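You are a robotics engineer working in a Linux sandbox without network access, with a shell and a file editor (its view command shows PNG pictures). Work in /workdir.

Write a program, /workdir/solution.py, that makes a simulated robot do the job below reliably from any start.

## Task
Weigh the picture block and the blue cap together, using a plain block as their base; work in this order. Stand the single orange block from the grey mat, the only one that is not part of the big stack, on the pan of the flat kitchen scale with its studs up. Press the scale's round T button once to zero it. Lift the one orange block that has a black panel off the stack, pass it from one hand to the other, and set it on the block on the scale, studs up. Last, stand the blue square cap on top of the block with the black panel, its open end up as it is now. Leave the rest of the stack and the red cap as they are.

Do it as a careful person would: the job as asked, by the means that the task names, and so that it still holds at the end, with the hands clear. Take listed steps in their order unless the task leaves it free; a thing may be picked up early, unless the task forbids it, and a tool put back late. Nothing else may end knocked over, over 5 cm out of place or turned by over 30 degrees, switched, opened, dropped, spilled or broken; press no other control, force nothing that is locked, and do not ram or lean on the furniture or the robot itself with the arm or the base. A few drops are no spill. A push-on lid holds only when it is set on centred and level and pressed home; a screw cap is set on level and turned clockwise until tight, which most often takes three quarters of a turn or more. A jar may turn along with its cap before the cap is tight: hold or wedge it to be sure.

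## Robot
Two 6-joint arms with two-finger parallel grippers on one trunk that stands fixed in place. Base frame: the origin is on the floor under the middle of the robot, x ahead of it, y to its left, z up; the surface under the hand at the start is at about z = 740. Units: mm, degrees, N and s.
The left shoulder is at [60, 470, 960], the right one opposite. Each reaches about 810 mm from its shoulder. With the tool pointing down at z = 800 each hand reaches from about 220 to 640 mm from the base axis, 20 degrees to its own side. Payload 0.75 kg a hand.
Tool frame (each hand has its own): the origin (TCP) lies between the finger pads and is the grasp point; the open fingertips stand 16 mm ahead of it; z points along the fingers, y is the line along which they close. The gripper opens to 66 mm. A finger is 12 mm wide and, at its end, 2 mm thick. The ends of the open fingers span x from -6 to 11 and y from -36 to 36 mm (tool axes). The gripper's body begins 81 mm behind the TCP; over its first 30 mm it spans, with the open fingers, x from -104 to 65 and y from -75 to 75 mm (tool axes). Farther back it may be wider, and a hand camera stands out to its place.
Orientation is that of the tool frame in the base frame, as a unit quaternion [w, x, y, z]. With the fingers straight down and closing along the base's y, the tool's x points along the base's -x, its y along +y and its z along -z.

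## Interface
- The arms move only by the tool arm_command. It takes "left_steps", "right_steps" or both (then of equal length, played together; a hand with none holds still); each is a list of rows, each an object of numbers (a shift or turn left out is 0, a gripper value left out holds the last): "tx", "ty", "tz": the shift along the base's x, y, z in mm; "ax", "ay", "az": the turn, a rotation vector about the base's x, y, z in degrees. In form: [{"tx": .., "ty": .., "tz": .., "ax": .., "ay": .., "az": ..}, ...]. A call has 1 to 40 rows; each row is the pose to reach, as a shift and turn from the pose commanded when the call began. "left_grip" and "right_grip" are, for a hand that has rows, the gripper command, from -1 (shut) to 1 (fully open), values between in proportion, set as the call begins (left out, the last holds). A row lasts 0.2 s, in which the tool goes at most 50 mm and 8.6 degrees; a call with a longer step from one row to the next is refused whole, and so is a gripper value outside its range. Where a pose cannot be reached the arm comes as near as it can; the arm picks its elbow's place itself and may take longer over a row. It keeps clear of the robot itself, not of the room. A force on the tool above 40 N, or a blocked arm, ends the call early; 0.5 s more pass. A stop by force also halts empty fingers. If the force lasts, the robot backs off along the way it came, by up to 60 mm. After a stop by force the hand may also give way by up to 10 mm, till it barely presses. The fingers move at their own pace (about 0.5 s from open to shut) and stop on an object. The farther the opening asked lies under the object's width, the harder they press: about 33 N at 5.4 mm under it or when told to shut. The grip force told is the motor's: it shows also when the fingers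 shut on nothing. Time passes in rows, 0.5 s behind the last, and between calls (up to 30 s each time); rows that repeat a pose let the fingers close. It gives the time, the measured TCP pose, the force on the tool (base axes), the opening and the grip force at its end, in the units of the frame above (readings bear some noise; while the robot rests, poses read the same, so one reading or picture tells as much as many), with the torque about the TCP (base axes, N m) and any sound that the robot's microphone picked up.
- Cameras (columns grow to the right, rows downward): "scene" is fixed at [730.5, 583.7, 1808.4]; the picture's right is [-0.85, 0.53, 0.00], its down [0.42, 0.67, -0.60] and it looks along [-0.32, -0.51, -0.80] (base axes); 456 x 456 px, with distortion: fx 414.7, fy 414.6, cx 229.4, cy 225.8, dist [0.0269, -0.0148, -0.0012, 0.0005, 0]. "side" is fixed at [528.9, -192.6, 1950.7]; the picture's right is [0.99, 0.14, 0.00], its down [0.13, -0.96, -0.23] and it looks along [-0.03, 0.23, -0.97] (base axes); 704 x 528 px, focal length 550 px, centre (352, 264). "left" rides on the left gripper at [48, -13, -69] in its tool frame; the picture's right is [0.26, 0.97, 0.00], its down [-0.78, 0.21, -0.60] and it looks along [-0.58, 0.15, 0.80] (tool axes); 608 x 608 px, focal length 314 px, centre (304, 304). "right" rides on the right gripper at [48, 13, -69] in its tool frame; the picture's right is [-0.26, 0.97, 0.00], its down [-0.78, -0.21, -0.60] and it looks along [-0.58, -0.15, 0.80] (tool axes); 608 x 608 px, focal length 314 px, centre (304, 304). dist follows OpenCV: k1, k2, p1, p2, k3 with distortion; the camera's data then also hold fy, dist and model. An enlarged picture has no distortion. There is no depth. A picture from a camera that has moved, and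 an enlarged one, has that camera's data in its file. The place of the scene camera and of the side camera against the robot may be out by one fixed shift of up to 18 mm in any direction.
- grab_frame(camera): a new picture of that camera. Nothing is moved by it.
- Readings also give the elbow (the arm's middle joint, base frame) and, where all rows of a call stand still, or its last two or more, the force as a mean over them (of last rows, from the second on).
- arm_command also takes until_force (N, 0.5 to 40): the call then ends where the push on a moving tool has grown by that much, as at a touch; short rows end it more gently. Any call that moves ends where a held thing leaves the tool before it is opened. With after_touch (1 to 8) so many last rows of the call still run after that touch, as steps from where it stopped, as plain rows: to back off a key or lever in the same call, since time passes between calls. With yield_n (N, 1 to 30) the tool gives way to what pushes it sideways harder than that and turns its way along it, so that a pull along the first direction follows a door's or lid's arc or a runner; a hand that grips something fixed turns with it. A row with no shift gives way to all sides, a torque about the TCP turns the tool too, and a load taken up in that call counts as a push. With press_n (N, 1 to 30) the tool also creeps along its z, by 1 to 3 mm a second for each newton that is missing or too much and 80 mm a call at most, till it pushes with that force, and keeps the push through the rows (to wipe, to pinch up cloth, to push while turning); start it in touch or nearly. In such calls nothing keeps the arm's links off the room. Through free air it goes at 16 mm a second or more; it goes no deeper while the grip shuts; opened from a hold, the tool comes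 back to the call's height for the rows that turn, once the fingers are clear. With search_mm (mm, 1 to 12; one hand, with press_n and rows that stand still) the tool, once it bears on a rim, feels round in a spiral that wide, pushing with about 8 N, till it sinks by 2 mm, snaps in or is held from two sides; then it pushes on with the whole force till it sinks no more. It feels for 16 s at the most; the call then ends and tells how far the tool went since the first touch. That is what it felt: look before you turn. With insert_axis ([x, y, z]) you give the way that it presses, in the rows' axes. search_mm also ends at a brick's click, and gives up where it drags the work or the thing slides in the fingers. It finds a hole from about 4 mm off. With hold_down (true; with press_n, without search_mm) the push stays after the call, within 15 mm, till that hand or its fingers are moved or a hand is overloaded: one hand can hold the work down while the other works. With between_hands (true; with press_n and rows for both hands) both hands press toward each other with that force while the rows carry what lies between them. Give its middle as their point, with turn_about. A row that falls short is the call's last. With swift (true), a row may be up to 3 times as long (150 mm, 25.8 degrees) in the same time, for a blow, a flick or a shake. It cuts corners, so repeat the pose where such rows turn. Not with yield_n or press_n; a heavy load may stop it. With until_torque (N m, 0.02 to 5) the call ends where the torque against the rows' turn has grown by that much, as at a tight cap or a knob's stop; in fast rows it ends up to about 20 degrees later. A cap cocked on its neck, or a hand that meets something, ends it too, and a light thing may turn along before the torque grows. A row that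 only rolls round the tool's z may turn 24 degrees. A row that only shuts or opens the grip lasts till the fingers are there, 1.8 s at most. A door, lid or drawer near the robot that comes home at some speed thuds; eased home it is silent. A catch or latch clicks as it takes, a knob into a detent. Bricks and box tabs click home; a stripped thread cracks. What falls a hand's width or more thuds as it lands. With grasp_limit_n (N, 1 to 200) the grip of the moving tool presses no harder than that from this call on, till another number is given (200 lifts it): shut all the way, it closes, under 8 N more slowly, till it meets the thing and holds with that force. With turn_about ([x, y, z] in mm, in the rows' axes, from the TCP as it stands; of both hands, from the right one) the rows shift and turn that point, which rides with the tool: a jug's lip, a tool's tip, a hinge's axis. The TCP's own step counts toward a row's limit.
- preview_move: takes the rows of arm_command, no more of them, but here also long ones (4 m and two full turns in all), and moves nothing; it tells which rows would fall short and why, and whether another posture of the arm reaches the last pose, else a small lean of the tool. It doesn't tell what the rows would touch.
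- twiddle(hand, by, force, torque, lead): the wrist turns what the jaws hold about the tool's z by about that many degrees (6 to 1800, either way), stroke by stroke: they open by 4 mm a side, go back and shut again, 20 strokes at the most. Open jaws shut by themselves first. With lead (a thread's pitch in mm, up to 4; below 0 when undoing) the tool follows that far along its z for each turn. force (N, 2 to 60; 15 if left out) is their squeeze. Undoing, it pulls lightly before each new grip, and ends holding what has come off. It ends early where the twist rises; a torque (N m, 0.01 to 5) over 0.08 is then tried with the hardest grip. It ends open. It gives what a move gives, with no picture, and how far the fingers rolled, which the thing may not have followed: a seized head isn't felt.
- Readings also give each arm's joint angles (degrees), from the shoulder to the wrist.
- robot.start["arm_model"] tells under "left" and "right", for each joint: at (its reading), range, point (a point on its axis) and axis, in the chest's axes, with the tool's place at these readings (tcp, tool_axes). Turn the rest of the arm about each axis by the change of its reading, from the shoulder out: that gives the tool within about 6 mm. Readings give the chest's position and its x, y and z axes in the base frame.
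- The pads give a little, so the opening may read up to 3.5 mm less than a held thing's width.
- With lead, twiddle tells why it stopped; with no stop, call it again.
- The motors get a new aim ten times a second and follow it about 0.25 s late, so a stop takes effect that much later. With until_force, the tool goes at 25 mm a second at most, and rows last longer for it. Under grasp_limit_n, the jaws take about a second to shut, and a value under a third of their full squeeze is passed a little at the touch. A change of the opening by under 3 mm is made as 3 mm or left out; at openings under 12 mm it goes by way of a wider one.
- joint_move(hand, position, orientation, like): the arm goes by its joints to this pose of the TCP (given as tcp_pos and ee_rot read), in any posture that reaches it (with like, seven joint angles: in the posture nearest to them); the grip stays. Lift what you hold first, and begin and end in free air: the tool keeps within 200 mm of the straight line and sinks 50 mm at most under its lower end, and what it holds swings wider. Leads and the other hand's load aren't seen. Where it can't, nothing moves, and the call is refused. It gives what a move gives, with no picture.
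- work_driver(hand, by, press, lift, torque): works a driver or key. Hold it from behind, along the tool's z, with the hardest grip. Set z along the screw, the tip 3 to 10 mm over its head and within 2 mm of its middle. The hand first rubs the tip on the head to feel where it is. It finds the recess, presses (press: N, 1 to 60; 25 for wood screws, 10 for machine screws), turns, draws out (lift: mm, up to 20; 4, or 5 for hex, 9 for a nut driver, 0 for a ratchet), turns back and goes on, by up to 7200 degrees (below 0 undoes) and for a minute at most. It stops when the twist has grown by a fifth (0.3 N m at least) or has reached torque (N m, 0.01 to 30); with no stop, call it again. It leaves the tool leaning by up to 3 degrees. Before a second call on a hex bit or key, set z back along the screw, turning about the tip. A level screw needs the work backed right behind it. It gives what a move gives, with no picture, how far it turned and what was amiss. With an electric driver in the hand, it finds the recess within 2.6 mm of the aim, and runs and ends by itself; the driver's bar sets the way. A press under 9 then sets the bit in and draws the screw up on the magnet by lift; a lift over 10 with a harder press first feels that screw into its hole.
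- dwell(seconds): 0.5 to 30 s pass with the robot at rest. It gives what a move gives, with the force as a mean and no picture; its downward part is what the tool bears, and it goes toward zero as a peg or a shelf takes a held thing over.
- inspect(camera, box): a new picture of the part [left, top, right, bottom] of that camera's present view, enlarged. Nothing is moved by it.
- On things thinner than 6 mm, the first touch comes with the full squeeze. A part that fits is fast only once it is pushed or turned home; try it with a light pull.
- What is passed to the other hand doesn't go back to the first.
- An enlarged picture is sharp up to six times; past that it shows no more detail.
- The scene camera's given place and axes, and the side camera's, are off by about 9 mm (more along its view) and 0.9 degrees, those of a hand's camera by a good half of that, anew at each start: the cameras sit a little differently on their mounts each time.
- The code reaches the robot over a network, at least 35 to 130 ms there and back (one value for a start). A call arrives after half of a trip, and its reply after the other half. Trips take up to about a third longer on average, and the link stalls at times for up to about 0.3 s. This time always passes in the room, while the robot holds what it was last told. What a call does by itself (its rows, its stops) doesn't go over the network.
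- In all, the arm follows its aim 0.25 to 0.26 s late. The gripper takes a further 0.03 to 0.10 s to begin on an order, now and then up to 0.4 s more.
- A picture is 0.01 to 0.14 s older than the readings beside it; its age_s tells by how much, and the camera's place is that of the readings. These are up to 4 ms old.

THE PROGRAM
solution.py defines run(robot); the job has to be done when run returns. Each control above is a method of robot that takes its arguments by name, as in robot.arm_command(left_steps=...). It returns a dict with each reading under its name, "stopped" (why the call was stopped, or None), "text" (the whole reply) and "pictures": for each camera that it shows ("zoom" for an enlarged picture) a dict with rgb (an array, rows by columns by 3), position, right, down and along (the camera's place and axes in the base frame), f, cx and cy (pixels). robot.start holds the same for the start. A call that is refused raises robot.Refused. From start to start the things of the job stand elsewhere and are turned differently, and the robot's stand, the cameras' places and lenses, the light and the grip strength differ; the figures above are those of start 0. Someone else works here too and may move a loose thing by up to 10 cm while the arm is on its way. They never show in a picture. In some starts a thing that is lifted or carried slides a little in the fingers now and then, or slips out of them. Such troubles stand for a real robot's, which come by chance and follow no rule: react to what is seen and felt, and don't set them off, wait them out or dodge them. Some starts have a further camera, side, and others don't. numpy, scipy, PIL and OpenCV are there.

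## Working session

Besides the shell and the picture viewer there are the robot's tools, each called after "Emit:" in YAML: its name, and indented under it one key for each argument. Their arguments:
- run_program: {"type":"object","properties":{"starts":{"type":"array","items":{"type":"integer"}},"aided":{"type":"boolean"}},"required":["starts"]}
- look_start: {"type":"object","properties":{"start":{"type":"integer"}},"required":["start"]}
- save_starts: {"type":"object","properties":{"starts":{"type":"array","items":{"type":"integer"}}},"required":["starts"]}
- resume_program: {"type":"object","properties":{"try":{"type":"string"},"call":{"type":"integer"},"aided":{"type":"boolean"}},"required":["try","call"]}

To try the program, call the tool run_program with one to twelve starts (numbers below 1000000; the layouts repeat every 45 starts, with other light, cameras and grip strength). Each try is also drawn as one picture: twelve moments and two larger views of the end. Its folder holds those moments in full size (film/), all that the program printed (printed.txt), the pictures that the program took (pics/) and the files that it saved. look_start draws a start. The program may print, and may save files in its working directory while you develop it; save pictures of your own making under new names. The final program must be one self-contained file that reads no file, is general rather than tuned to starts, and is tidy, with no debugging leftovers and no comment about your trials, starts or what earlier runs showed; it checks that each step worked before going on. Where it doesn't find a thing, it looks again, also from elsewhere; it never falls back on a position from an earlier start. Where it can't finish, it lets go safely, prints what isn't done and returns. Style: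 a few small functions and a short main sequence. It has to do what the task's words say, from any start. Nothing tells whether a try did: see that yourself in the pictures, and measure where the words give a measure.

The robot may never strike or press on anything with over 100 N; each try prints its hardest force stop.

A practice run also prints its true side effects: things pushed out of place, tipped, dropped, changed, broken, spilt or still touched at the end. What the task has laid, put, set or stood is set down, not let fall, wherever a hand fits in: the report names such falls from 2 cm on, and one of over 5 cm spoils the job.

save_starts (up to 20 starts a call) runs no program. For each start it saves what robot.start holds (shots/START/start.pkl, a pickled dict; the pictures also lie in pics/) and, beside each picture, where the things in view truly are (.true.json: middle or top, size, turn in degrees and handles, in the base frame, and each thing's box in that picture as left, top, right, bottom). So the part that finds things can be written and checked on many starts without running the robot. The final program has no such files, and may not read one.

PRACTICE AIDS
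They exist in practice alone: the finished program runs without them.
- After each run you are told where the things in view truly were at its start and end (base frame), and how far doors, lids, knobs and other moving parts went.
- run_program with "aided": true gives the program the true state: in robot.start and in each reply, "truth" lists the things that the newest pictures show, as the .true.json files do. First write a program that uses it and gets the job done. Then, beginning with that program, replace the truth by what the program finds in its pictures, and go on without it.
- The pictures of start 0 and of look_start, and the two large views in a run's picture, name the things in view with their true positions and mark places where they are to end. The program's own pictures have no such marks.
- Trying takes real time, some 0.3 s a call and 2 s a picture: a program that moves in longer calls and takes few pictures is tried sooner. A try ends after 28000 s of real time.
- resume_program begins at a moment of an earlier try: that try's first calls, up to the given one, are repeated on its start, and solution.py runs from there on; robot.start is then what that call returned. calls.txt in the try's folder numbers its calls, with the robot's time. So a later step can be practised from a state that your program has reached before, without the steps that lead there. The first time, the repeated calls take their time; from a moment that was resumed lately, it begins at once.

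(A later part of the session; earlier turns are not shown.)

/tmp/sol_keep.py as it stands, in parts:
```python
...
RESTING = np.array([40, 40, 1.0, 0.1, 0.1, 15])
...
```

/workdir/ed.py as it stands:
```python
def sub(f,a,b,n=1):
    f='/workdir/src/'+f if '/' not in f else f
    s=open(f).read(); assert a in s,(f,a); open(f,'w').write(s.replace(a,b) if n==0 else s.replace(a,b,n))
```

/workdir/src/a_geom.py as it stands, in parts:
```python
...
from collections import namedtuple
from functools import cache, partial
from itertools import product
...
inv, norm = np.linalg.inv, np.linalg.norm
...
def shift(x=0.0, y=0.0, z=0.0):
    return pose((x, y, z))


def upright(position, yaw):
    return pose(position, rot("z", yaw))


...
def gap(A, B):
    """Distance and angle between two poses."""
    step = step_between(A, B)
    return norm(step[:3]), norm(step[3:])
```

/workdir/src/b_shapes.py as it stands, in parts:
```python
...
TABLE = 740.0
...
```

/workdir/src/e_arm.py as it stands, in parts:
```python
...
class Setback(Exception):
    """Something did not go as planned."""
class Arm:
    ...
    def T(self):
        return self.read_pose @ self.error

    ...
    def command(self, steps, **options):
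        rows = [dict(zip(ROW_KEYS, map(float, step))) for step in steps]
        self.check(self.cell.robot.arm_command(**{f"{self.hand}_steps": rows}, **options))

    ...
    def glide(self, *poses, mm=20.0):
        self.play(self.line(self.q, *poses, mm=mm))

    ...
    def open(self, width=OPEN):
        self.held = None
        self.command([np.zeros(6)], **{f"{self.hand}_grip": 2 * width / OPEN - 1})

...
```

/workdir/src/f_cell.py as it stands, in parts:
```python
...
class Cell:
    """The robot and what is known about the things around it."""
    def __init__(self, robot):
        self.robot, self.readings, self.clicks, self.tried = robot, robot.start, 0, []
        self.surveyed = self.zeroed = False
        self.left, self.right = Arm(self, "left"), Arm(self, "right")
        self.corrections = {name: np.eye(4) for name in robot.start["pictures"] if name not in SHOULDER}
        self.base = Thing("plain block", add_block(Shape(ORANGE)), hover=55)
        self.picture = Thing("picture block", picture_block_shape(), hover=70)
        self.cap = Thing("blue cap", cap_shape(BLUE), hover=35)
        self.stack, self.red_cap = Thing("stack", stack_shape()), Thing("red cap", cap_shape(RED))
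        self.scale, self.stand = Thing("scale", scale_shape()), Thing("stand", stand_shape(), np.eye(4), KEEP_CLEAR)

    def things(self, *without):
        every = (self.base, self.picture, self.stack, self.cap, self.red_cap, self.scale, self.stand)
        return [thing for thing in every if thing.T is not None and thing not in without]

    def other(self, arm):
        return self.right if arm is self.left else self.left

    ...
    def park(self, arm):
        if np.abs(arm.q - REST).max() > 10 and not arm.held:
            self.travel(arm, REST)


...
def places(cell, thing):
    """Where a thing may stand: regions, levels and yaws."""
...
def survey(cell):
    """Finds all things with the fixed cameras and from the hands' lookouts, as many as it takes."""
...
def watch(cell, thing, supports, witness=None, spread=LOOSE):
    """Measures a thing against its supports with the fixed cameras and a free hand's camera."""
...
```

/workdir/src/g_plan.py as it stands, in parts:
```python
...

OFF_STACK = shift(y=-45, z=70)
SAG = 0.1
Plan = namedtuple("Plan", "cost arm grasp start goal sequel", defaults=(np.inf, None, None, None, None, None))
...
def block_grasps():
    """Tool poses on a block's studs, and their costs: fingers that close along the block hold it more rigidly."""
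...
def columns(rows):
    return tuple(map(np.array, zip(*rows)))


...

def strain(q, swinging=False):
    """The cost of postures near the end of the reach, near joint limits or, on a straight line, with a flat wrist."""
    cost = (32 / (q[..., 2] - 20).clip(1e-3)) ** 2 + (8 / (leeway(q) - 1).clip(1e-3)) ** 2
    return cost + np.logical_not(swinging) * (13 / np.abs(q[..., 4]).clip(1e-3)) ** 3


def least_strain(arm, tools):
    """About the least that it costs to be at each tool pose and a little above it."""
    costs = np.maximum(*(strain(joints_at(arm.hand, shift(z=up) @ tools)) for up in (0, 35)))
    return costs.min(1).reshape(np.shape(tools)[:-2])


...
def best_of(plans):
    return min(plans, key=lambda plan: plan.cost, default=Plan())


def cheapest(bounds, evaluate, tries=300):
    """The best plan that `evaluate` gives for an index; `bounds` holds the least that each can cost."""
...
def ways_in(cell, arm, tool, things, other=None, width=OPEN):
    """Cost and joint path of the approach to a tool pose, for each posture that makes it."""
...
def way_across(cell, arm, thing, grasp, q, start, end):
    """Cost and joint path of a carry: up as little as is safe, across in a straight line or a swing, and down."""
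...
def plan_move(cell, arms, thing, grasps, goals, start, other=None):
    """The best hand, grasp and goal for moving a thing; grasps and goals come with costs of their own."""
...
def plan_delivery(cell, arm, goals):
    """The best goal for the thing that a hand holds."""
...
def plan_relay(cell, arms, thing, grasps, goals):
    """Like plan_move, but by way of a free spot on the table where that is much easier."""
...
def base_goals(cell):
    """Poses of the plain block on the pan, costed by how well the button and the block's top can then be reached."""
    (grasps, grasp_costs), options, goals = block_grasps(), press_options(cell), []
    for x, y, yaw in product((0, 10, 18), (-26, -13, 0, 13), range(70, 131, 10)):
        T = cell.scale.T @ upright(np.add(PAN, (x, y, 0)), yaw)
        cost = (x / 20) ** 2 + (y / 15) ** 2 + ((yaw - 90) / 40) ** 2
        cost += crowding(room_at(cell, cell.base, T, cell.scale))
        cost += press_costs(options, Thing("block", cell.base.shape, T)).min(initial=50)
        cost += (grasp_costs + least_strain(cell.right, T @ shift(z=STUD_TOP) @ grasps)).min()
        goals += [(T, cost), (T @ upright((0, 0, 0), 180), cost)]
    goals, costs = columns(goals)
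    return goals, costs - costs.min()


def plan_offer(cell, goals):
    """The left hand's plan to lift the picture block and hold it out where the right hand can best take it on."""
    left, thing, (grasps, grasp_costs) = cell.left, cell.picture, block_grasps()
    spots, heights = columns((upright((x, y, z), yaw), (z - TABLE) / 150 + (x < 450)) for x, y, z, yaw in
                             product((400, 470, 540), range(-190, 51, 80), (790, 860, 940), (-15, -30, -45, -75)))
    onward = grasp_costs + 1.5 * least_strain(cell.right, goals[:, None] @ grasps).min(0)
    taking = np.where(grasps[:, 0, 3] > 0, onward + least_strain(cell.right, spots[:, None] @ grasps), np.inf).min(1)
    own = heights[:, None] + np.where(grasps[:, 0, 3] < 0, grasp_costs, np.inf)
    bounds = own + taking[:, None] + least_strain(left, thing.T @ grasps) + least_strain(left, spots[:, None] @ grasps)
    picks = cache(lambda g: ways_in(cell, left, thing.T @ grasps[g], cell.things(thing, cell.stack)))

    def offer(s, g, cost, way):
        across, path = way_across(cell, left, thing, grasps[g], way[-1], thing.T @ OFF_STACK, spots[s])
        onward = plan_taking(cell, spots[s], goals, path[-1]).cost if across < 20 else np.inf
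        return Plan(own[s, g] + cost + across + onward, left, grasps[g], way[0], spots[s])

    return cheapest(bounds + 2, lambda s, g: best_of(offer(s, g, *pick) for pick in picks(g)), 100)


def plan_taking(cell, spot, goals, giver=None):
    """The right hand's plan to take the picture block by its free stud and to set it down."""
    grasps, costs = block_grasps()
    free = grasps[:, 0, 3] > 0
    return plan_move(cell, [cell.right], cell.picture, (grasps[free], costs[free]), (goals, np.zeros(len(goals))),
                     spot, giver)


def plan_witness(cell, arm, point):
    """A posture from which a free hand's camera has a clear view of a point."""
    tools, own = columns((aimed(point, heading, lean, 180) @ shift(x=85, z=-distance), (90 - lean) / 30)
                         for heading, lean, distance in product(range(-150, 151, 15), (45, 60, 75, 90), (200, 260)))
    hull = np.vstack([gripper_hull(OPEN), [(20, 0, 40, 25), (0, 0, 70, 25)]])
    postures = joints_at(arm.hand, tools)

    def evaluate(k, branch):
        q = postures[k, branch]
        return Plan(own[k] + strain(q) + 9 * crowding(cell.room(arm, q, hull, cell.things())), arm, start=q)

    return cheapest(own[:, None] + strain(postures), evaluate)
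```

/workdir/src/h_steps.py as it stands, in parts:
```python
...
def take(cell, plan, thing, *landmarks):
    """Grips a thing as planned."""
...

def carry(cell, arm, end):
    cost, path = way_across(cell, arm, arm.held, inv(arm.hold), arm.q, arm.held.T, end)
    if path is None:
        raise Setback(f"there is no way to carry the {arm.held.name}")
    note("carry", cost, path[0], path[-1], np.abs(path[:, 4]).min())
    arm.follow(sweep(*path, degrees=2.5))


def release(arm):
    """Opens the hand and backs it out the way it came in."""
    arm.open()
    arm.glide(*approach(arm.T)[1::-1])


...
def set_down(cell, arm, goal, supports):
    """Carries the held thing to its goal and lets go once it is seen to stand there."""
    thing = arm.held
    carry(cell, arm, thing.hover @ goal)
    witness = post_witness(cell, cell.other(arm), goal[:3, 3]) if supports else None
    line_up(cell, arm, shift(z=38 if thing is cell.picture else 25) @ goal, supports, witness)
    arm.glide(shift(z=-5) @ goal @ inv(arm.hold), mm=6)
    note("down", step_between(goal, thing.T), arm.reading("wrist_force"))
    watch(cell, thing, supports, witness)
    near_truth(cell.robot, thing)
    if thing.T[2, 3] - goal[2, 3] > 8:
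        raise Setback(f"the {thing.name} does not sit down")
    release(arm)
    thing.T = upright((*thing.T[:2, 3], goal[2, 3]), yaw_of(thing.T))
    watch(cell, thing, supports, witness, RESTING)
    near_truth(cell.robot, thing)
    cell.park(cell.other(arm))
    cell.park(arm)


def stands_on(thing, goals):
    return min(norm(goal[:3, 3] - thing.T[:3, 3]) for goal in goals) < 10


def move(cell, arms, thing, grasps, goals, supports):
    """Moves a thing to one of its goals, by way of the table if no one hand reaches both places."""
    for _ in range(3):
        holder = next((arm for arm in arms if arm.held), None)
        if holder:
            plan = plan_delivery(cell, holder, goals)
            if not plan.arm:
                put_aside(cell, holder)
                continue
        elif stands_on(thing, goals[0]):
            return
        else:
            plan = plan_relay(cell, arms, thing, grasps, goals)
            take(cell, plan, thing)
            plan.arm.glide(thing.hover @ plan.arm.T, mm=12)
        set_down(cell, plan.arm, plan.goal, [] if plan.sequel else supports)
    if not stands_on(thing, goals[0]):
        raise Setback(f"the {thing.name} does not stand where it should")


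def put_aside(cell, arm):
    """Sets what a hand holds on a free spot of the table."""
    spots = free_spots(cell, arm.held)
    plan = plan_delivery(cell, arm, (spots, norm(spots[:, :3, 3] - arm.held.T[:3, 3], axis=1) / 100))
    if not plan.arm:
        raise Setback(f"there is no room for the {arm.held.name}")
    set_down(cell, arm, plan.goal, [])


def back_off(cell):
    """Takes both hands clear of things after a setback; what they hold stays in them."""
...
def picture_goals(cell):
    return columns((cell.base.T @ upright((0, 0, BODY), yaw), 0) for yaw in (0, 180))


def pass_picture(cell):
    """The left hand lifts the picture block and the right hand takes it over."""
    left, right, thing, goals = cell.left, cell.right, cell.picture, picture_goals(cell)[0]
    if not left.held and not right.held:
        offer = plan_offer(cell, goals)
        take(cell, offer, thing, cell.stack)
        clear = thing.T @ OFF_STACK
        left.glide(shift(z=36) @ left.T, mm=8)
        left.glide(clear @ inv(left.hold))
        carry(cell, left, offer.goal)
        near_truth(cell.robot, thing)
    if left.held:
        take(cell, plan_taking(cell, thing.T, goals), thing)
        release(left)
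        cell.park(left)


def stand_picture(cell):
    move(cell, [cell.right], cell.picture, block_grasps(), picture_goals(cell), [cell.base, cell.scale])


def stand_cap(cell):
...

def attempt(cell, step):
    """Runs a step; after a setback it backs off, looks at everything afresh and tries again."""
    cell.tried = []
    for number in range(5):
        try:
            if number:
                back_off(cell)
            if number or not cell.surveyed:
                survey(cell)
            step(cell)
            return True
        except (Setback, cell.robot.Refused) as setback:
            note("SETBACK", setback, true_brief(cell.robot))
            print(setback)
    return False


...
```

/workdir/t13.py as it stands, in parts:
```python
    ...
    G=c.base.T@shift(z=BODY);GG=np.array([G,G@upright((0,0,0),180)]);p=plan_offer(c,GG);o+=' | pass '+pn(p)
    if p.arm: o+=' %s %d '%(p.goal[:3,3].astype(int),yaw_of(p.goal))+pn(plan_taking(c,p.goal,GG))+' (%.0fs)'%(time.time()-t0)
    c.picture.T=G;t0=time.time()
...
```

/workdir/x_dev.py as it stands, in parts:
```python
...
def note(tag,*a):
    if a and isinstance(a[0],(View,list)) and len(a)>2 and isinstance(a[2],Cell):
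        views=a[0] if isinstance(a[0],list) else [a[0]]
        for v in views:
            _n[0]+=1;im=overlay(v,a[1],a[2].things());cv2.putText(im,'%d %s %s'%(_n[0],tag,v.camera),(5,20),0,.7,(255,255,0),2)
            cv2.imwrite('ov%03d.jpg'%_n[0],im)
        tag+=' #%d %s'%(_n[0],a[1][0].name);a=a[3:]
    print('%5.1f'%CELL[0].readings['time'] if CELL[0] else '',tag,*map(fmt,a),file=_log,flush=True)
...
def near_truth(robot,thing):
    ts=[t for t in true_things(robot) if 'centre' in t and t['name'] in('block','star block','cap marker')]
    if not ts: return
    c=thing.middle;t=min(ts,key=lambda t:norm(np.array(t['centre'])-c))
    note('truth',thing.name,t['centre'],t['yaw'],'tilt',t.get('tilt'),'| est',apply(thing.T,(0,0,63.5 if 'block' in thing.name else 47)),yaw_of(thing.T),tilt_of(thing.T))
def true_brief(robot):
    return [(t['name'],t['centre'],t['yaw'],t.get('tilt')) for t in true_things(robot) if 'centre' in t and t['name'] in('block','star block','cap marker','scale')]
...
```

```bash
cd /workdir; grep -h "still there" runs/020*/log.txt | awk '{print $4,$5,$6,$7}' | sort | awk '{k=$1" "$2; if($1=="scale"){k="scale";v=$2}else v=$3; a[k]=a[k]" "v} END{for(k in a) print k":"a[k]}'; python3 - <<'P'
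from ed import sub
s=open('src/g_plan.py').read()
a=s.index('def plan_offer');b=s.index('def plan_witness')
s=s[:a]+'''def plan_offer(cell, goals):
    """The left hand's plan to hold out the picture block where the right hand can best take it on."""
    left, right, thing, (grasps, costs) = cell.left, cell.right, cell.picture, block_grasps()
    spots, own = columns((upright((x, y, z), yaw), (z - TABLE) / 150 + (x < 450)) for x, y, z, yaw in
                         product((400, 470, 540), range(-190, 51, 80), (790, 860, 940), (-15, -30, -45, -75)))
    onward = costs + 1.5 * least_strain(right, goals[:, None] @ grasps).min(0)
    taking = (onward + least_strain(right, spots[:, None] @ grasps))[:, grasps[:, 0, 3] > 0].min(1)
    if left.held:
        grasps, costs = inv(left.hold)[None], np.zeros(1)
    spots = spots[:, None] @ np.where(grasps[:, :1, 3:] > 0, HALF_TURN, np.eye(4))
    own = own[:, None] + costs
    bounds = own + taking[:, None] + least_strain(left, spots @ grasps) + 2
    bounds += 0 if left.held else least_strain(left, thing.T @ grasps)

    @cache
    def picks(g):
        return [(0, [left.q])] if left.held else ways_in(cell, left, thing.T @ grasps[g], cell.things(thing, cell.stack))

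    def offer(s, g, cost, way):
        start = thing.T if left.held else lifted(cell, thing)
        across, path = way_across(cell, left, thing, grasps[g], way[-1], start, spots[s, g])
        onward = plan_taking(cell, spots[s, g], grasps[g], goals, path[-1]).cost if across < 20 else np.inf
        return Plan(own[s, g] + cost + across + onward, left, grasps[g], way[0], spots[s, g])

    return cheapest(bounds, lambda s, g: best_of(offer(s, g, *pick) for pick in picks(g)), 100)


def plan_taking(cell, spot, offered, goals, giver=None):
    """The right hand's plan to take the picture block by its free stud and to set it down."""
    grasps, costs = block_grasps()
    free = grasps[:, 0, 3] * offered[0, 3] < 0
    return plan_move(cell, [cell.right], cell.picture, (grasps[free], costs[free]), (goals, np.zeros(len(goals))),
                     spot, giver)


'''+s[b:]
open('src/g_plan.py','w').write(s)
sub('g_plan.py','OFF_STACK = shift(y=-45, z=70)\n','HALF_TURN = upright((0, 0, 0), 180)\n')
sub('g_plan.py','(T @ upright((0, 0, 0), 180), cost)','(T @ HALF_TURN, cost)')
sub('g_plan.py','''def strain(q''','''def lifted(cell, thing):
    """Where a thing is clear of what it stands on and, in the stack, of the block behind it."""
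    in_stack = gap(thing.T, cell.stack.T)[0] < 20
    return thing.hover @ thing.T @ shift(y=-45 * in_stack)


def strain(q''')
s=open('src/h_steps.py').read()
a=s.index('def move(');b=s.index('def put_aside')
s=s[:a]+'''def move(cell, arms, thing, grasps, goals, supports):
    """Moves a thing to one of its goals, by way of the table if no one hand reaches both places."""
    for _ in range(4):
        holder = next((arm for arm in (cell.left, cell.right) if arm.held), None)
        in_hand = holder and holder.held is thing
        if not in_hand and stands_on(thing, goals[0]):
            return
        if holder:
            plan = plan_delivery(cell, holder, goals) if in_hand else Plan()
        else:
            plan = plan_relay(cell, arms, thing, grasps, goals)
            take(cell, plan, thing)
            lift(cell, plan.arm)
        if plan.arm:
            set_down(cell, plan.arm, plan.goal, [] if plan.sequel else supports)
        else:
            put_aside(cell, holder)
    raise Setback(f"the {thing.name} does not stand where it should")


'''+s[b:]
a=s.index('def pass_picture(');b=s.index('def stand_picture')
s=s[:a]+'''def pass_picture(cell):
    """The left hand lifts the picture block and the right hand takes it over."""
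    left, thing, goals = cell.left, cell.picture, picture_goals(cell)[0]
    if cell.passed:
        return
    offer = plan_offer(cell, goals)
    if not left.held:
        take(cell, offer, thing, *[cell.stack] * int(gap(thing.T, cell.stack.T)[0] < 20))
        lift(cell, left)
    elif not offer.arm:
        put_aside(cell, left)
        raise Setback("the left hand needs another hold on the picture block")
    carry(cell, left, offer.goal)
    near_truth(cell.robot, thing)
    take(cell, plan_taking(cell, thing.T, inv(left.hold), goals), thing)
    cell.passed = True
    release(left)
    cell.park(left)


'''+s[b:]
a=s.index('def attempt(')
s=s[:a]+'''def let_go(cell):
    """Ends safely: what a hand still holds goes to a free spot, or else straight down until it touches."""
    for arm in (cell.left, cell.right):
        with suppress(Setback, cell.robot.Refused):
            if arm.held:
                put_aside(cell, arm)
        with suppress(Setback, cell.robot.Refused):
            if arm.held:
                depths = np.linspace(0, TABLE - arm.held.T[2, 3] - 5, 40)
                arm.command([(0, 0, z, 0, 0, 0) for z in depths], until_force=15)
        arm.held = None
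    with suppress(Setback, cell.robot.Refused):
        back_off(cell)


JOB = {stand_base: "standing the plain block on the scale", zero_scale: "zeroing the scale",
       pass_picture: "passing the picture block to the other hand",
       stand_picture: "setting the picture block on the plain block", stand_cap: "standing the blue cap on top"}


def run(robot):
    """Goes through the job; after a setback it backs off, looks afresh and takes up the first step not done."""
    cell, undone = Cell(robot), list(JOB)
    CELL[0] = cell
    for attempt in range(12):
        try:
            if attempt:
                back_off(cell)
            survey(cell)
            undone = list(JOB)
            while undone:
                note("STEP", undone[0].__name__)
                undone[0](cell)
                undone.pop(0)
            return
        except (Setback, robot.Refused) as setback:
            note("SETBACK", setback, true_brief(cell.robot))
            print("Setback:", setback)
    let_go(cell)
    print("Not done:", "; ".join(JOB[step] for step in undone))
'''
open('src/h_steps.py','w').write(s)
sub('h_steps.py','''def carry(cell''','''def lift(cell, arm):
    clear = lifted(cell, arm.held) @ inv(arm.hold)
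    arm.glide(shift(z=32) @ arm.T, mm=8)
    arm.glide(clear)


def carry(cell''')
sub('h_steps.py','''    cell.park(cell.other(arm))
    cell.park(arm)
''','''    cell.park(cell.other(arm))
    cell.park(arm)
    watch(cell, thing, supports, None, RESTING)
    near_truth(cell.robot, thing)
''')
sub('f_cell.py','self.surveyed = self.zeroed = False','self.surveyed = self.zeroed = self.passed = False')
sub('a_geom.py','from functools','from contextlib import suppress\nfrom functools')
P
sed -i 's/pn(plan_taking(c,p.goal,GG))/pn(plan_taking(c,p.goal,p.grasp,GG))/' t13.py; ./mk.sh x_dev.py; OMP_NUM_THREADS=1 python3 t13.py 0 3
```

```text
red cap: 0.63 0.68 0.68 0.70 0.73 0.75 0.77 0.95 0.98 0.99 0.99 1.00 1.00 1.00
picture block: 0.71 0.88 0.95 0.95 0.95 0.96 0.96 0.97
scale: 0.71 0.73 0.77 0.78 0.79 0.81 0.85 0.86 0.88 0.89 0.89 0.90 0.91 0.94
plain block: 0.24 0.28 0.65 0.67 0.67 0.68 0.81 0.91 0.97 0.99 0.99 1.00 1.00
blue cap: 0.42 0.53 0.80 0.80 0.80 0.81 0.81 0.82 0.82 0.84 0.85 0.88 0.89 0.90
 0 base 3.2 r a70u [10  0] 99 (1s) | press 1.9 r a5u | pass 7.6 l a70u [540 -30 860] -75 1.9 r s45u (8s) | cap 3.4 r s30u (0s)
 1 base 4.8 r s60u [10  0] 130 (1s) | press 1.8 l a5u | pass 8.6 l a70u [540  50 790] -75 4.0 r s60u (4s) | cap 2.8 l a30u (2s)
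 2 base 3.3 r s60u [10  0] 119 (1s) | press 1.9 l a5u | pass 6.8 l a70u [ 470 -110  790] -29 3.3 r s60u (2s) | cap 5.8 r s0 via (11s)
```

Emit:
run_program:
  starts: [24,25,20,5,0,2,4,6]
  aided: true

```text
start 24: the program ran to its end; ended at 301 s after 246 calls; force stops 0; side effects: none; picture: runs/022_start24/film.png
truly, at the start (base frame, mm): block middle [641.0, -268.0, 803.0], turned 84.0 degrees; scale pan top [398.0, 88.0, 758.0], turned -90.0 degrees; scale tare button middle [294.0, 33.0, 759.0], slid to -0.0 (shut 0.0, open 2.0); star block middle [744.0, 233.0, 962.0], turned -93.0 degrees; cap marker middle [282.0, -115.0, 787.0], turned -92.0 degrees; cap marker middle [390.0, 308.0, 787.0], turned -90.0 degrees
truly, at the end (base frame, mm): block middle [406.0, 87.0, 821.0], turned 30.0 degrees; scale tare button middle [294.0, 33.0, 759.0], slid to -0.0 (shut 0.0, open 2.0); star block middle [407.0, 85.0, 923.0], turned -150.0 degrees; cap marker middle [408.0, 83.0, 1034.0], turned -75.0 degrees; cap marker middle [390.0, 308.0, 787.0], turned -90.0 degrees
truly, parts that move: scale tare button slides from 0 (shut) to 2 (open) mm: -0 at the start, -0 to 2 on the way, -0 at the end
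Setback: the plain block slipped out of the right hand

start 25: the program ran to its end; ended at 363 s after 293 calls; force stops 0; side effects: none; picture: runs/022_start25/film.png
truly, at the start (base frame, mm): block middle [619.0, -177.0, 803.0], turned -137.0 degrees; scale pan top [398.0, 267.0, 758.0], turned -90.0 degrees; scale tare button middle [294.0, 212.0, 759.0], slid to -0.0 (shut 0.0, open 2.0); star block middle [744.0, 383.0, 962.0], turned -93.0 degrees; cap marker middle [257.0, 87.0, 787.0], turned -178.0 degrees
truly, at the end (base frame, mm): block middle [419.0, 242.0, 821.0], turned 171.0 degrees; scale tare button middle [294.0, 212.0, 759.0], slid to -0.0 (shut 0.0, open 2.0); star block middle [408.0, -32.0, 803.0], turned -176.0 degrees; cap marker middle [257.0, 87.0, 787.0], turned -178.0 degrees; cap marker middle [390.0, 487.0, 787.0], turned -90.0 degrees
truly, parts that move: scale tare button slides from 0 (shut) to 2 (open) mm: -0 at the start, -0 to 2 on the way, -0 at the end
Setback: the picture block is not where it was
Setback: the picture block is not where it was
Setback: the picture block is not seen where it should be
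Setback: the picture block is not seen where it should be
Setback: the picture block is not seen where it should be
Setback: the picture block is not seen where it should be
Setback: the picture block is not seen where it should be
Setback: the picture block is not seen where it should be
Setback: the picture block is not seen where it should be
Setback: the picture block is not seen where it should be
Setback: the picture block is not seen where it should be
Setback: the picture block is not seen where it should be
Not done: passing the picture block to the other hand; setting the picture block on the plain block; standing the blue cap on top

start 20: the program ran to its end; ended at 351 s after 300 calls; force stops 0; side effects: none; picture: runs/022_start20/film.png
truly, at the start (base frame, mm): block middle [643.0, -383.0, 803.0], turned 50.0 degrees; scale pan top [398.0, 95.0, 758.0], turned -90.0 degrees; scale tare button middle [294.0, 40.0, 759.0], slid to -0.0 (shut 0.0, open 2.0); star block middle [744.0, 233.0, 962.0], turned -93.0 degrees; cap marker middle [326.0, -148.0, 787.0], turned -4.0 degrees; cap marker middle [390.0, 315.0, 787.0], turned -90.0 degrees
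truly, at the end (base frame, mm): block middle [408.0, 94.0, 821.0], turned 20.0 degrees; scale tare button middle [294.0, 40.0, 759.0], slid to -0.0 (shut 0.0, open 2.0); star block middle [406.0, 93.0, 923.0], turned -160.0 degrees; cap marker middle [406.0, 91.0, 1034.0], turned -11.0 degrees; cap marker middle [390.0, 315.0, 787.0], turned -90.0 degrees
truly, parts that move: scale tare button slides from 0 (shut) to 2 (open) mm: -0 at the start, -0 to 2 on the way, -0 at the end
Setback: the blue cap is not where it was
solution.py:1119: RuntimeWarning: invalid value encountered in subtract
  return goals, costs - costs.min()

start 5: the program ran to its end; ended at 238 s after 221 calls; force stops 0; side effects: none; picture: runs/022_start5/film.png
truly, at the start (base frame, mm): block middle [622.0, -276.0, 803.0], turned -11.0 degrees; scale pan top [398.0, 89.0, 758.0], turned -90.0 degrees; scale tare button middle [294.0, 34.0, 759.0], slid to -0.0 (shut 0.0, open 2.0); star block middle [744.0, 233.0, 962.0], turned -93.0 degrees; cap marker middle [383.0, -117.0, 787.0], turned 92.0 degrees; cap marker middle [390.0, 309.0, 787.0], turned -90.0 degrees
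truly, at the end (base frame, mm): block middle [407.0, 89.0, 821.0], turned 20.0 degrees; scale tare button middle [294.0, 34.0, 759.0], slid to -0.0 (shut 0.0, open 2.0); star block middle [406.0, 87.0, 923.0], turned -160.0 degrees; cap marker middle [405.0, 86.0, 1034.0], turned 81.0 degrees; cap marker middle [390.0, 309.0, 787.0], turned -90.0 degrees
truly, parts that move: scale tare button slides from 0 (shut) to 2 (open) mm: -0 at the start, -0 to 2 on the way, -0 at the end

start 0: the program ran to its end; ended at 1468 s after 429 calls; force stops 0; side effects: none; picture: runs/022_start0/film.png
truly, at the start (base frame, mm): block middle [675.0, -210.0, 803.0], turned 135.0 degrees; scale pan top [398.0, -30.0, 758.0], turned -90.0 degrees; scale tare button middle [294.0, -85.0, 759.0], slid to -0.0 (shut 0.0, open 2.0); star block middle [744.0, 233.0, 962.0], turned -93.0 degrees; cap marker middle [350.0, -236.0, 787.0], turned 116.0 degrees
truly, at the end (base frame, mm): block middle [399.0, -29.0, 821.0], turned -170.0 degrees; scale tare button middle [294.0, -85.0, 759.0], slid to -0.0 (shut 0.0, open 2.0); star block middle [746.0, 235.0, 962.0], turned -92.0 degrees; cap marker middle [350.0, -236.0, 787.0], turned 116.0 degrees
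truly, parts that move: scale tare button slides from 0 (shut) to 2 (open) mm: -0 at the start, -0 to 2 on the way, -0 at the end
Setback: the plain block slipped out of the right hand
Setback: the plain block slipped out of the right hand
Setback: the picture block slipped out of the left hand
Setback: not found: picture block
Setback: not found: picture block
Setback: not found: picture block
Setback: not found: picture block
Setback: not found: picture block
Setback: not found: picture block
Setback: not found: picture block
Setback: not found: picture block
Setback: not found: picture block
Not done: passing the picture block to the other hand; setting the picture block on the plain block; standing the blue cap on top

start 2: the program ran to its end; ended at 287 s after 265 calls; force stops 0; side effects: none; picture: runs/022_start2/film.png
truly, at the start (base frame, mm): block middle [617.0, -308.0, 803.0], turned 20.0 degrees; scale pan top [348.0, 149.0, 758.0], turned -90.0 degrees; scale tare button middle [244.0, 94.0, 759.0], slid to -0.0 (shut 0.0, open 2.0); star block middle [694.0, 283.0, 962.0], turned -93.0 degrees; cap marker middle [318.0, -177.0, 787.0], turned 103.0 degrees; cap marker middle [340.0, 369.0, 787.0], turned -90.0 degrees
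truly, at the end (base frame, mm): block middle [359.0, 148.0, 821.0], turned 30.0 degrees; scale tare button middle [244.0, 94.0, 759.0], slid to -0.0 (shut 0.0, open 2.0); star block middle [359.0, 148.0, 923.0], turned -150.0 degrees; cap marker middle [357.0, 149.0, 1034.0], turned 168.0 degrees; cap marker middle [340.0, 369.0, 787.0], turned -90.0 degrees; block middle [702.0, 489.0, 962.0], turned -93.0 degrees
truly, parts that move: scale tare button slides from 0 (shut) to 2 (open) mm: -0 at the start, -0 to 2 on the way, -0 at the end

start 4: the program ran to its end; ended at 300 s after 267 calls; force stops 0; side effects: none; picture: runs/022_start4/film.png
truly, at the start (base frame, mm): block middle [561.0, -322.0, 803.0], turned -10.0 degrees; scale pan top [348.0, -105.0, 758.0], turned -90.0 degrees; scale tare button middle [244.0, -160.0, 759.0], slid to -0.0 (shut 0.0, open 2.0); star block middle [694.0, 183.0, 962.0], turned -93.0 degrees; cap marker middle [382.0, -435.0, 787.0], turned 63.0 degrees
truly, at the end (base frame, mm): block middle [360.0, -103.0, 821.0], turned 20.0 degrees; scale tare button middle [244.0, -160.0, 759.0], slid to -0.0 (shut 0.0, open 2.0); star block middle [362.0, -102.0, 923.0], turned -159.0 degrees; cap marker middle [362.0, -101.0, 1034.0], turned 96.0 degrees
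truly, parts that move: scale tare button slides from 0 (shut) to 2 (open) mm: -0 at the start, -0 to 2 on the way, -0 at the end
Setback: the plain block slipped out of the right hand

start 6: the program ran to its end; ended at 2112 s after 458 calls; force stops 0; side effects: none; picture: runs/022_start6/film.png
truly, at the start (base frame, mm): block middle [606.0, -285.0, 803.0], turned 35.0 degrees; scale pan top [348.0, -94.0, 758.0], turned -90.0 degrees; scale tare button middle [244.0, -149.0, 759.0], slid to -0.0 (shut 0.0, open 2.0); star block middle [694.0, 233.0, 962.0], turned -93.0 degrees; cap marker middle [256.0, -272.0, 787.0], turned 67.0 degrees; block middle [702.0, 439.0, 962.0], turned -93.0 degrees
truly, at the end (base frame, mm): block middle [360.0, -94.0, 821.0], turned 20.0 degrees; scale tare button middle [244.0, -149.0, 759.0], slid to -0.0 (shut 0.0, open 2.0); star block middle [360.0, -95.0, 923.0], turned -160.0 degrees; cap marker middle [256.0, -272.0, 787.0], turned 67.0 degrees
truly, parts that move: scale tare button slides from 0 (shut) to 2 (open) mm: -0 at the start, -0 to 2 on the way, -0 at the end
Setback: the picture block is not seen where it should be
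Setback: not found: plain block, picture block, scale
Setback: not found: plain block, picture block, scale
Setback: not found: plain block, picture block
Setback: not found: plain block, picture block, scale
Setback: not found: plain block, picture block
Setback: not found: plain block, picture block
Setback: not found: plain block, picture block
Setback: not found: plain block, picture block
Setback: not found: plain block, picture block
Setback: not found: plain block, picture block
Setback: not found: plain block, picture block, scale
Not done: setting the picture block on the plain block; standing the blue cap on top
```

```bash
cd /workdir; for s in 24 4 0; do echo == $s; grep -B3 slipped runs/022_start$s/log.txt | cut -c1-200; done; echo == 25;  grep -v "still there\|travel" runs/022_start25/log.txt | sed -n '/pass_picture/,$p' | cut -c1-220 | head -50
```

```text
== 24
 27.8 sight #5 plain block 0.99 160 [-1.  -5.2 -3.7  2.   0.7 -1.8]
 31.4 sight #6 plain block 1.00 143 [-0.8 -0.3 -0.2 -0.  -0.4 -0.1]
 36.5 gripped 51.80 33.10 [-0.1  0.4  0.6  0.  -0.5 -0.6] [-0.   0.7  0.6  0.  -0.5 -0.6]
 38.8 SETBACK the plain block slipped out of the right hand ((block (633.00 -266.00 803.00) 84.00 0) (star block (744.00 233.00 962.00) -93.00 0) (cap marker (282.00 -115.00 787.00) -92.00 0) (scale (
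== 4
 24.5 sight #5 plain block 1.00 82 [ 5.9  0.2  0.2 -2.8 -1.4  0.2]
 28.0 sight #6 plain block 1.00 60 [ 1.4 -1.4  0.1  0.4  0.5  0.7]
 38.2 gripped 51.30 25.20 [-0.3  0.2 -0.5  0.1  0.5  0. ] [ 0.1 -0.  -0.3 -0.   0.4  0.1]
 41.6 SETBACK the plain block slipped out of the right hand ((block (556.00 -338.00 803.00) -5.00 0) (star block (694.00 183.00 962.00) -93.00 0) (cap marker (382.00 -435.00 787.00) 63.00 0) (scale (3
== 0
 34.6 sight #6 plain block 1.00 144 [ 0.6 -2.4 -1.   0.   0.   0.1]
 40.3 gripped 51.80 32.70 [ 0.2  0.4 -0.1  0.1 -0.  -0. ] [ 0.7  1.3  0.3 -0.  -0.1  0.2]
 42.8 carry 0.39 [  12.2   34.5   96.2  -65.8  -36.6 -133. ] [  26.5   30.3   99.   -98.   -67.  -125.5] 35.58
 43.9 SETBACK the plain block slipped out of the right hand ((block (661.00 -224.00 803.00) 135.00 0) (star block (744.00 233.00 962.00) -93.00 0) (cap marker (350.00 -236.00 787.00) 116.00 0) (scale 
--
 70.6 sight #11 plain block 1.00 125 [ 5.3  0.4 -4.3 -0.6  1.4 -1.8]
 75.3 sight #12 plain block 0.99 112 [-5.4  0.6 -4.2 -1.5 -2.1 -0.3]
 85.5 gripped 51.50 33.10 [ 0.2 -1.1 -2.3 -0.1  0.2 -0. ] [-1.  -2.9 -1.6 -0.5  0.2 -0.4]
 87.9 SETBACK the plain block slipped out of the right hand ((block (652.00 -242.00 807.00) 138.00 4) (star block (744.00 233.00 962.00) -93.00 0) (cap marker (350.00 -236.00 787.00) 116.00 0) (scale 
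--
196.2 sight #36 picture block 0.98 114 [ -0.9 -22.6  -0.    4.4  -3.3  -3.1]
199.5 sight #37 picture block 0.93 85 [-7.3 -0.6 -4.3 -0.  -0.8 -0. ]
204.3 gripped 50.50 33.20 [-1.2 -0.1 -0.3  0.2  0.  -0.4] [-0.2  0.2  0.4  0.1 -0.  -0.4]
206.7 SETBACK the picture block slipped out of the left hand ((block (399.00 -29.00 821.00) -170.00 0) (star block (746.00 235.00 962.00) -92.00 0) (cap marker (350.00 -236.00 787.00) 116.00 0) (block
== 25
145.8 STEP pass_picture
145.8 plan picture block 15.56 left [-10.1   6.7  87.7  12.4  31.5 -15.1] [470. -30. 790.] False
153.4 sight #39 picture block 0.98 89 [ 5.5  8.  -2.9 -2.8 -1.7  0.9]
157.5 sight #40 picture block 0.96 89 [ 3.8  2.1  0.6 -0.6  0.1  0.1]
163.4 gripped 50.50 28.80 [ 0.1  0.7 -0.4  0.   0.1  0.3] [ 0.3 -0.3 -0.2  0.1  0.2  0.1]
166.2 carry 0.75 [-16.   25.7  62.3  19.8  41.2 -20.1] [-40.7  27.9  94.9 -72.5  26.8  95.5] 26.83
179.3 truth picture block (461.00 -7.00 849.00) -163.00 tilt 13 | est [463.9 -29.4 861.2] -75.30 1.94
179.3 plan picture block 10.23 right [12.6 37.2 74.7 69.5 84.7 70.4] [422.9 247.5 861.4] False
182.4 sight #41 picture block 0.64 91 [-12.3 -17.3  12.3  -4.1   2.   -1.8]
186.1 sight #42 picture block 0.42 47 [ 3.6  2.6  0.2 -1.9  0.2 -0.9]
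186.1 SETBACK the picture block is not where it was ((block (419.00 242.00 821.00) 171.00 0) (star block (460.00 -6.00 846.00) -163.00 14) (cap marker (257.00 87.00 787.00) -178.00 0) (scale (380.00 267.00 749.00) -90.00
198.7 map #45 plain block ((0.72 223) (0.69 172) (0.66 120) (0.96 312)) ([427.3 255.6 759.3] [265.3  99.9 739.9] [398.5 498.6 739.1] [388.8 281.3 742.2])
198.7 STEP stand_base
198.7 STEP zero_scale
198.7 STEP pass_picture
198.7 carry 0.74 [-40.3  24.5  93.6 -66.2  30.2  86.7] [-47.7  37.4  77.8 -55.9  24.6  73.5] 24.65
206.3 truth picture block (465.00 -85.00 840.00) -163.00 tilt 15 | est [ 469.4 -107.8  853.6] -74.96 0.48
206.3 plan picture block 89.56 right [ 3.4 36.5 78.4 66.8 91.3 62.4] [427.3 255.7 861.3] False
209.4 sight #46 picture block 0.64 96 [-14.7 -16.2   9.7  -3.9   1.3  -1.7]
213.7 sight #47 picture block 0.47 57 [ 5.2  1.5  3.3 -1.5  1.1 -1.3]
213.7 SETBACK the picture block is not where it was ((block (419.00 242.00 821.00) 171.00 0) (star block (464.00 -84.00 837.00) -163.00 16) (cap marker (257.00 87.00 787.00) -178.00 0) (scale (380.00 267.00 749.00) -90.0
226.1 map #50 plain block ((0.80 246) (0.87 215) (0.76 138) (0.97 315)) ([427.4 257.3 759.6] [264.9 102.3 740. ] [402.4 501.8 738.9] [388.8 282.5 742.4])
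226.1 STEP stand_base
226.1 STEP zero_scale
226.1 STEP pass_picture
226.1 carry 0.53 [-47.8  35.5  76.1 -48.6  27.3  65.9] [-45.4  28.7  89.1 -65.   36.9  92.8] 27.07
233.9 watch #52 picture block ((0.27 127)) [  4.3  37.  -49.8  16.5   4.    2.9] 15.99
233.9 SETBACK the picture block is not seen where it should be ((block (419.00 242.00 821.00) 171.00 0) (star block (403.00 -50.00 862.00) -177.00 20) (cap marker (257.00 87.00 787.00) -178.00 0) (scale (380.00 267.00 74
239.6 map #55 plain block ((0.72 222) (0.88 219) (0.72 131) (0.98 318)) ([430.6 258.6 759.6] [268.8 104.4 740.2] [402.7 501.3 738.4] [392.9 284.3 742.7])
239.6 STEP stand_base
239.6 STEP zero_scale
239.6 STEP pass_picture
239.6 carry 0.41 [-44.9  26.   86.5 -60.5  39.5  86.4] [-41.7  24.2  96.9 -68.6  38.6  99.8] 38.62
246.3 watch #57 picture block ((0.32 118)) [ 10.8  44.2 -44.9  15.9   2.2   2.8] 15.55
246.3 SETBACK the picture block is not seen where it should be ((block (419.00 242.00 821.00) 171.00 0) (star block (401.00 -9.00 861.00) -177.00 21) (cap marker (257.00 87.00 787.00) -178.00 0) (scale (380.00 267.00 749
252.2 map #60 plain block ((0.66 204) (0.79 197) (0.66 121) (0.98 320)) ([431.7 259.2 759.5] [270.3 105.7 740.3] [404.2 501.9 738. ] [394.4 285.3 743. ])
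252.2 STEP stand_base
252.2 STEP zero_scale
252.2 STEP pass_picture
252.2 carry 0.40 [-41.7  21.2  94.8 -63.4  41.   92.8] [-41.7  24.2  96.9 -68.6  38.6  99.8] 38.62
258.7 watch #62 picture block ((0.37 140)) [ 13.6  68.2 -17.4  21.2  -0.2   2.8] 21.11
258.7 SETBACK the picture block is not seen where it should be ((block (419.00 242.00 821.00) 171.00 0) (star block (401.00 -9.00 858.00) -177.00 21) (cap marker (257.00 87.00 787.00) -178.00 0) (scale (380.00 267.00 749
264.6 map #65 plain block ((0.68 209) (0.80 199) (0.68 124) (0.98 320)) ([432.3 259.4 759.5] [271.  106.4 740.5] [405.3 502.2 737.8] [395.3 285.7 743.2])
264.6 STEP stand_base
264.6 STEP zero_scale
264.6 STEP pass_picture
264.6 carry 0.42 [-42.1  21.3  95.1 -63.5  40.3  93.3] [-45.4  28.7  89.1 -65.   36.9  92.8] 36.93
271.4 watch #67 picture block ((0.32 120)) [ 14.4  46.5 -33.   13.    0.9   0.9] 13.02
271.4 SETBACK the picture block is not seen where it should be ((block (419.00 242.00 821.00) 171.00 0) (star block (403.00 -48.00 856.00) -177.00 21) (cap marker (257.00 87.00 787.00) -178.00 0) (scale (380.00 267.00 74
277.3 map #70 plain block ((0.74 228) (0.89 221) (0.71 130) (0.98 321)) ([432.7 260.1 759.6] [271.  107.  740.5] [405.7 502.6 737.8] [395.6 286.1 743.2])
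```

```bash
cd /workdir; sed -n 18,45p runs/022_start24/calls.txt | tr '\n' ';'; echo; head -14 runs/022_start24/log.txt | cut -c1-200; echo; grep "plan\|gripped\|SETB" runs/022_start0/log.txt | cut -c1-120 | head -16; ls runs/022_start0/film
```

```text
18 32.3 s arm_command;19 34.0 s arm_command;20 34.9 s arm_command;21 36.5 s arm_command;22 38.8 s arm_command;23 38.9 s grab_frame;24 40.2 s arm_command;25 41.0 s arm_command;26 43.2 s arm_command;27 45.1 s joint_move;28 46.9 s joint_move;29 47.0 s grab_frame;30 47.2 s grab_frame;31 51.0 s joint_move;32 52.4 s joint_move;33 52.6 s grab_frame;34 54.5 s joint_move;35 55.9 s joint_move;36 57.7 s joint_move;37 57.8 s grab_frame;38 59.8 s joint_move;39 64.1 s joint_move;40 65.8 s joint_move;41 67.6 s joint_move;42 69.4 s joint_move;43 69.5 s grab_frame;44 71.1 s arm_command;45 71.9 s arm_command;
  0.0 travel left (35 35 35 35) 35
 14.0 travel left (35 35 35 35) 35
 17.4 travel right (35 35 35 35) 35
 19.1 travel right (35 35 35 35) 35
 21.2 map #4 plain block ((1.00 514) (0.81 248) (0.91 333) (0.84 313) (0.95 580)) ([ 643.  -267.3  740.4] [746.4 233.8 898.4] [ 283.2 -113.2  739.7] [392.7 310.  739.6] [382.4  90.  740.8])
 21.2 STEP stand_base
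 21.2 plan plain block 3.55 right [  44.8   19.   123.1 -109.5   50.6  -38.1] [400.4  89.9 758.8] False
 21.2 travel right (35 35 35 35) 35
 27.8 sight #5 plain block 0.99 160 [-1.  -5.2 -3.7  2.   0.7 -1.8]
 31.4 sight #6 plain block 1.00 143 [-0.8 -0.3 -0.2 -0.  -0.4 -0.1]
 36.5 gripped 51.80 33.10 [-0.1  0.4  0.6  0.  -0.5 -0.6] [-0.   0.7  0.6  0.  -0.5 -0.6]
 38.8 SETBACK the plain block slipped out of the right hand ((block (633.00 -266.00 803.00) 84.00 0) (star block (744.00 233.00 962.00) -93.00 0) (cap marker (282.00 -115.00 787.00) -92.00 0) (scale (
 43.2 travel right (35 35 35 35) 35
 46.9 still there? plain block 0.30

 22.8 plan plain block 3.26 right [   3.3   23.8  114.1  -64.3  -43.2 -140.1] [415.9 -27.1 759.4] False
 40.3 gripped 51.80 32.70 [ 0.2  0.4 -0.1  0.1 -0.  -0. ] [ 0.7  1.3  0.3 -0.  -0.1  0.2]
 43.9 SETBACK the plain block slipped out of the right hand ((block (661.00 -224.00 803.00) 135.00 0) (star block (744.0
 65.4 plan plain block 2.95 right [ 42.7  45.9  48.1 -45.1  86.1 -88.2] [403.1 -26.8 759.8] False
 85.5 gripped 51.50 33.10 [ 0.2 -1.1 -2.3 -0.1  0.2 -0. ] [-1.  -2.9 -1.6 -0.5  0.2 -0.4]
 87.9 SETBACK the plain block slipped out of the right hand ((block (652.00 -242.00 807.00) 138.00 4) (star block (744.0
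106.3 plan plain block 2.32 right [  35.    38.4   51.8  -29.4   83.6 -100.8] [402.  -27.3 759.8] False
124.5 gripped 50.80 32.90 [ 0.4  0.8  0.9  0.3  0.1 -0. ] [ 0.1  1.2  1.3  0.3  0.  -0.7]
155.3 plan 1.92 [ 68.5  18.   96.5 -16.1  60.9 -13.8]
182.8 plan picture block 7.48 left [-32.6  12.4  96.  -98.3 -28.3 -91.5] [540. -30. 860.] False
204.3 gripped 50.50 33.20 [-1.2 -0.1 -0.3  0.2  0.  -0.4] [-0.2  0.2  0.4  0.1 -0.  -0.4]
206.7 SETBACK the picture block slipped out of the left hand ((block (399.00 -29.00 821.00) -170.00 0) (star block (746.
364.4 SETBACK not found: picture block ((block (399.00 -29.00 821.00) -170.00 0) (star block (746.00 235.00 962.00) -92.
505.7 SETBACK not found: picture block ((block (399.00 -29.00 821.00) -170.00 0) (star block (746.00 235.00 962.00) -92.
642.9 SETBACK not found: picture block ((block (399.00 -29.00 821.00) -170.00 0) (star block (746.00 235.00 962.00) -92.
775.3 SETBACK not found: picture block ((block (399.00 -29.00 821.00) -170.00 0) (star block (746.00 235.00 962.00) -92.
00_0s.png
01_50s.png
02_82s.png
03_133s.png
04_183s.png
05_331s.png
06_506s.png
07_765s.png
08_867s.png
09_1039s.png
10_1195s.png
11_1468s.png
```

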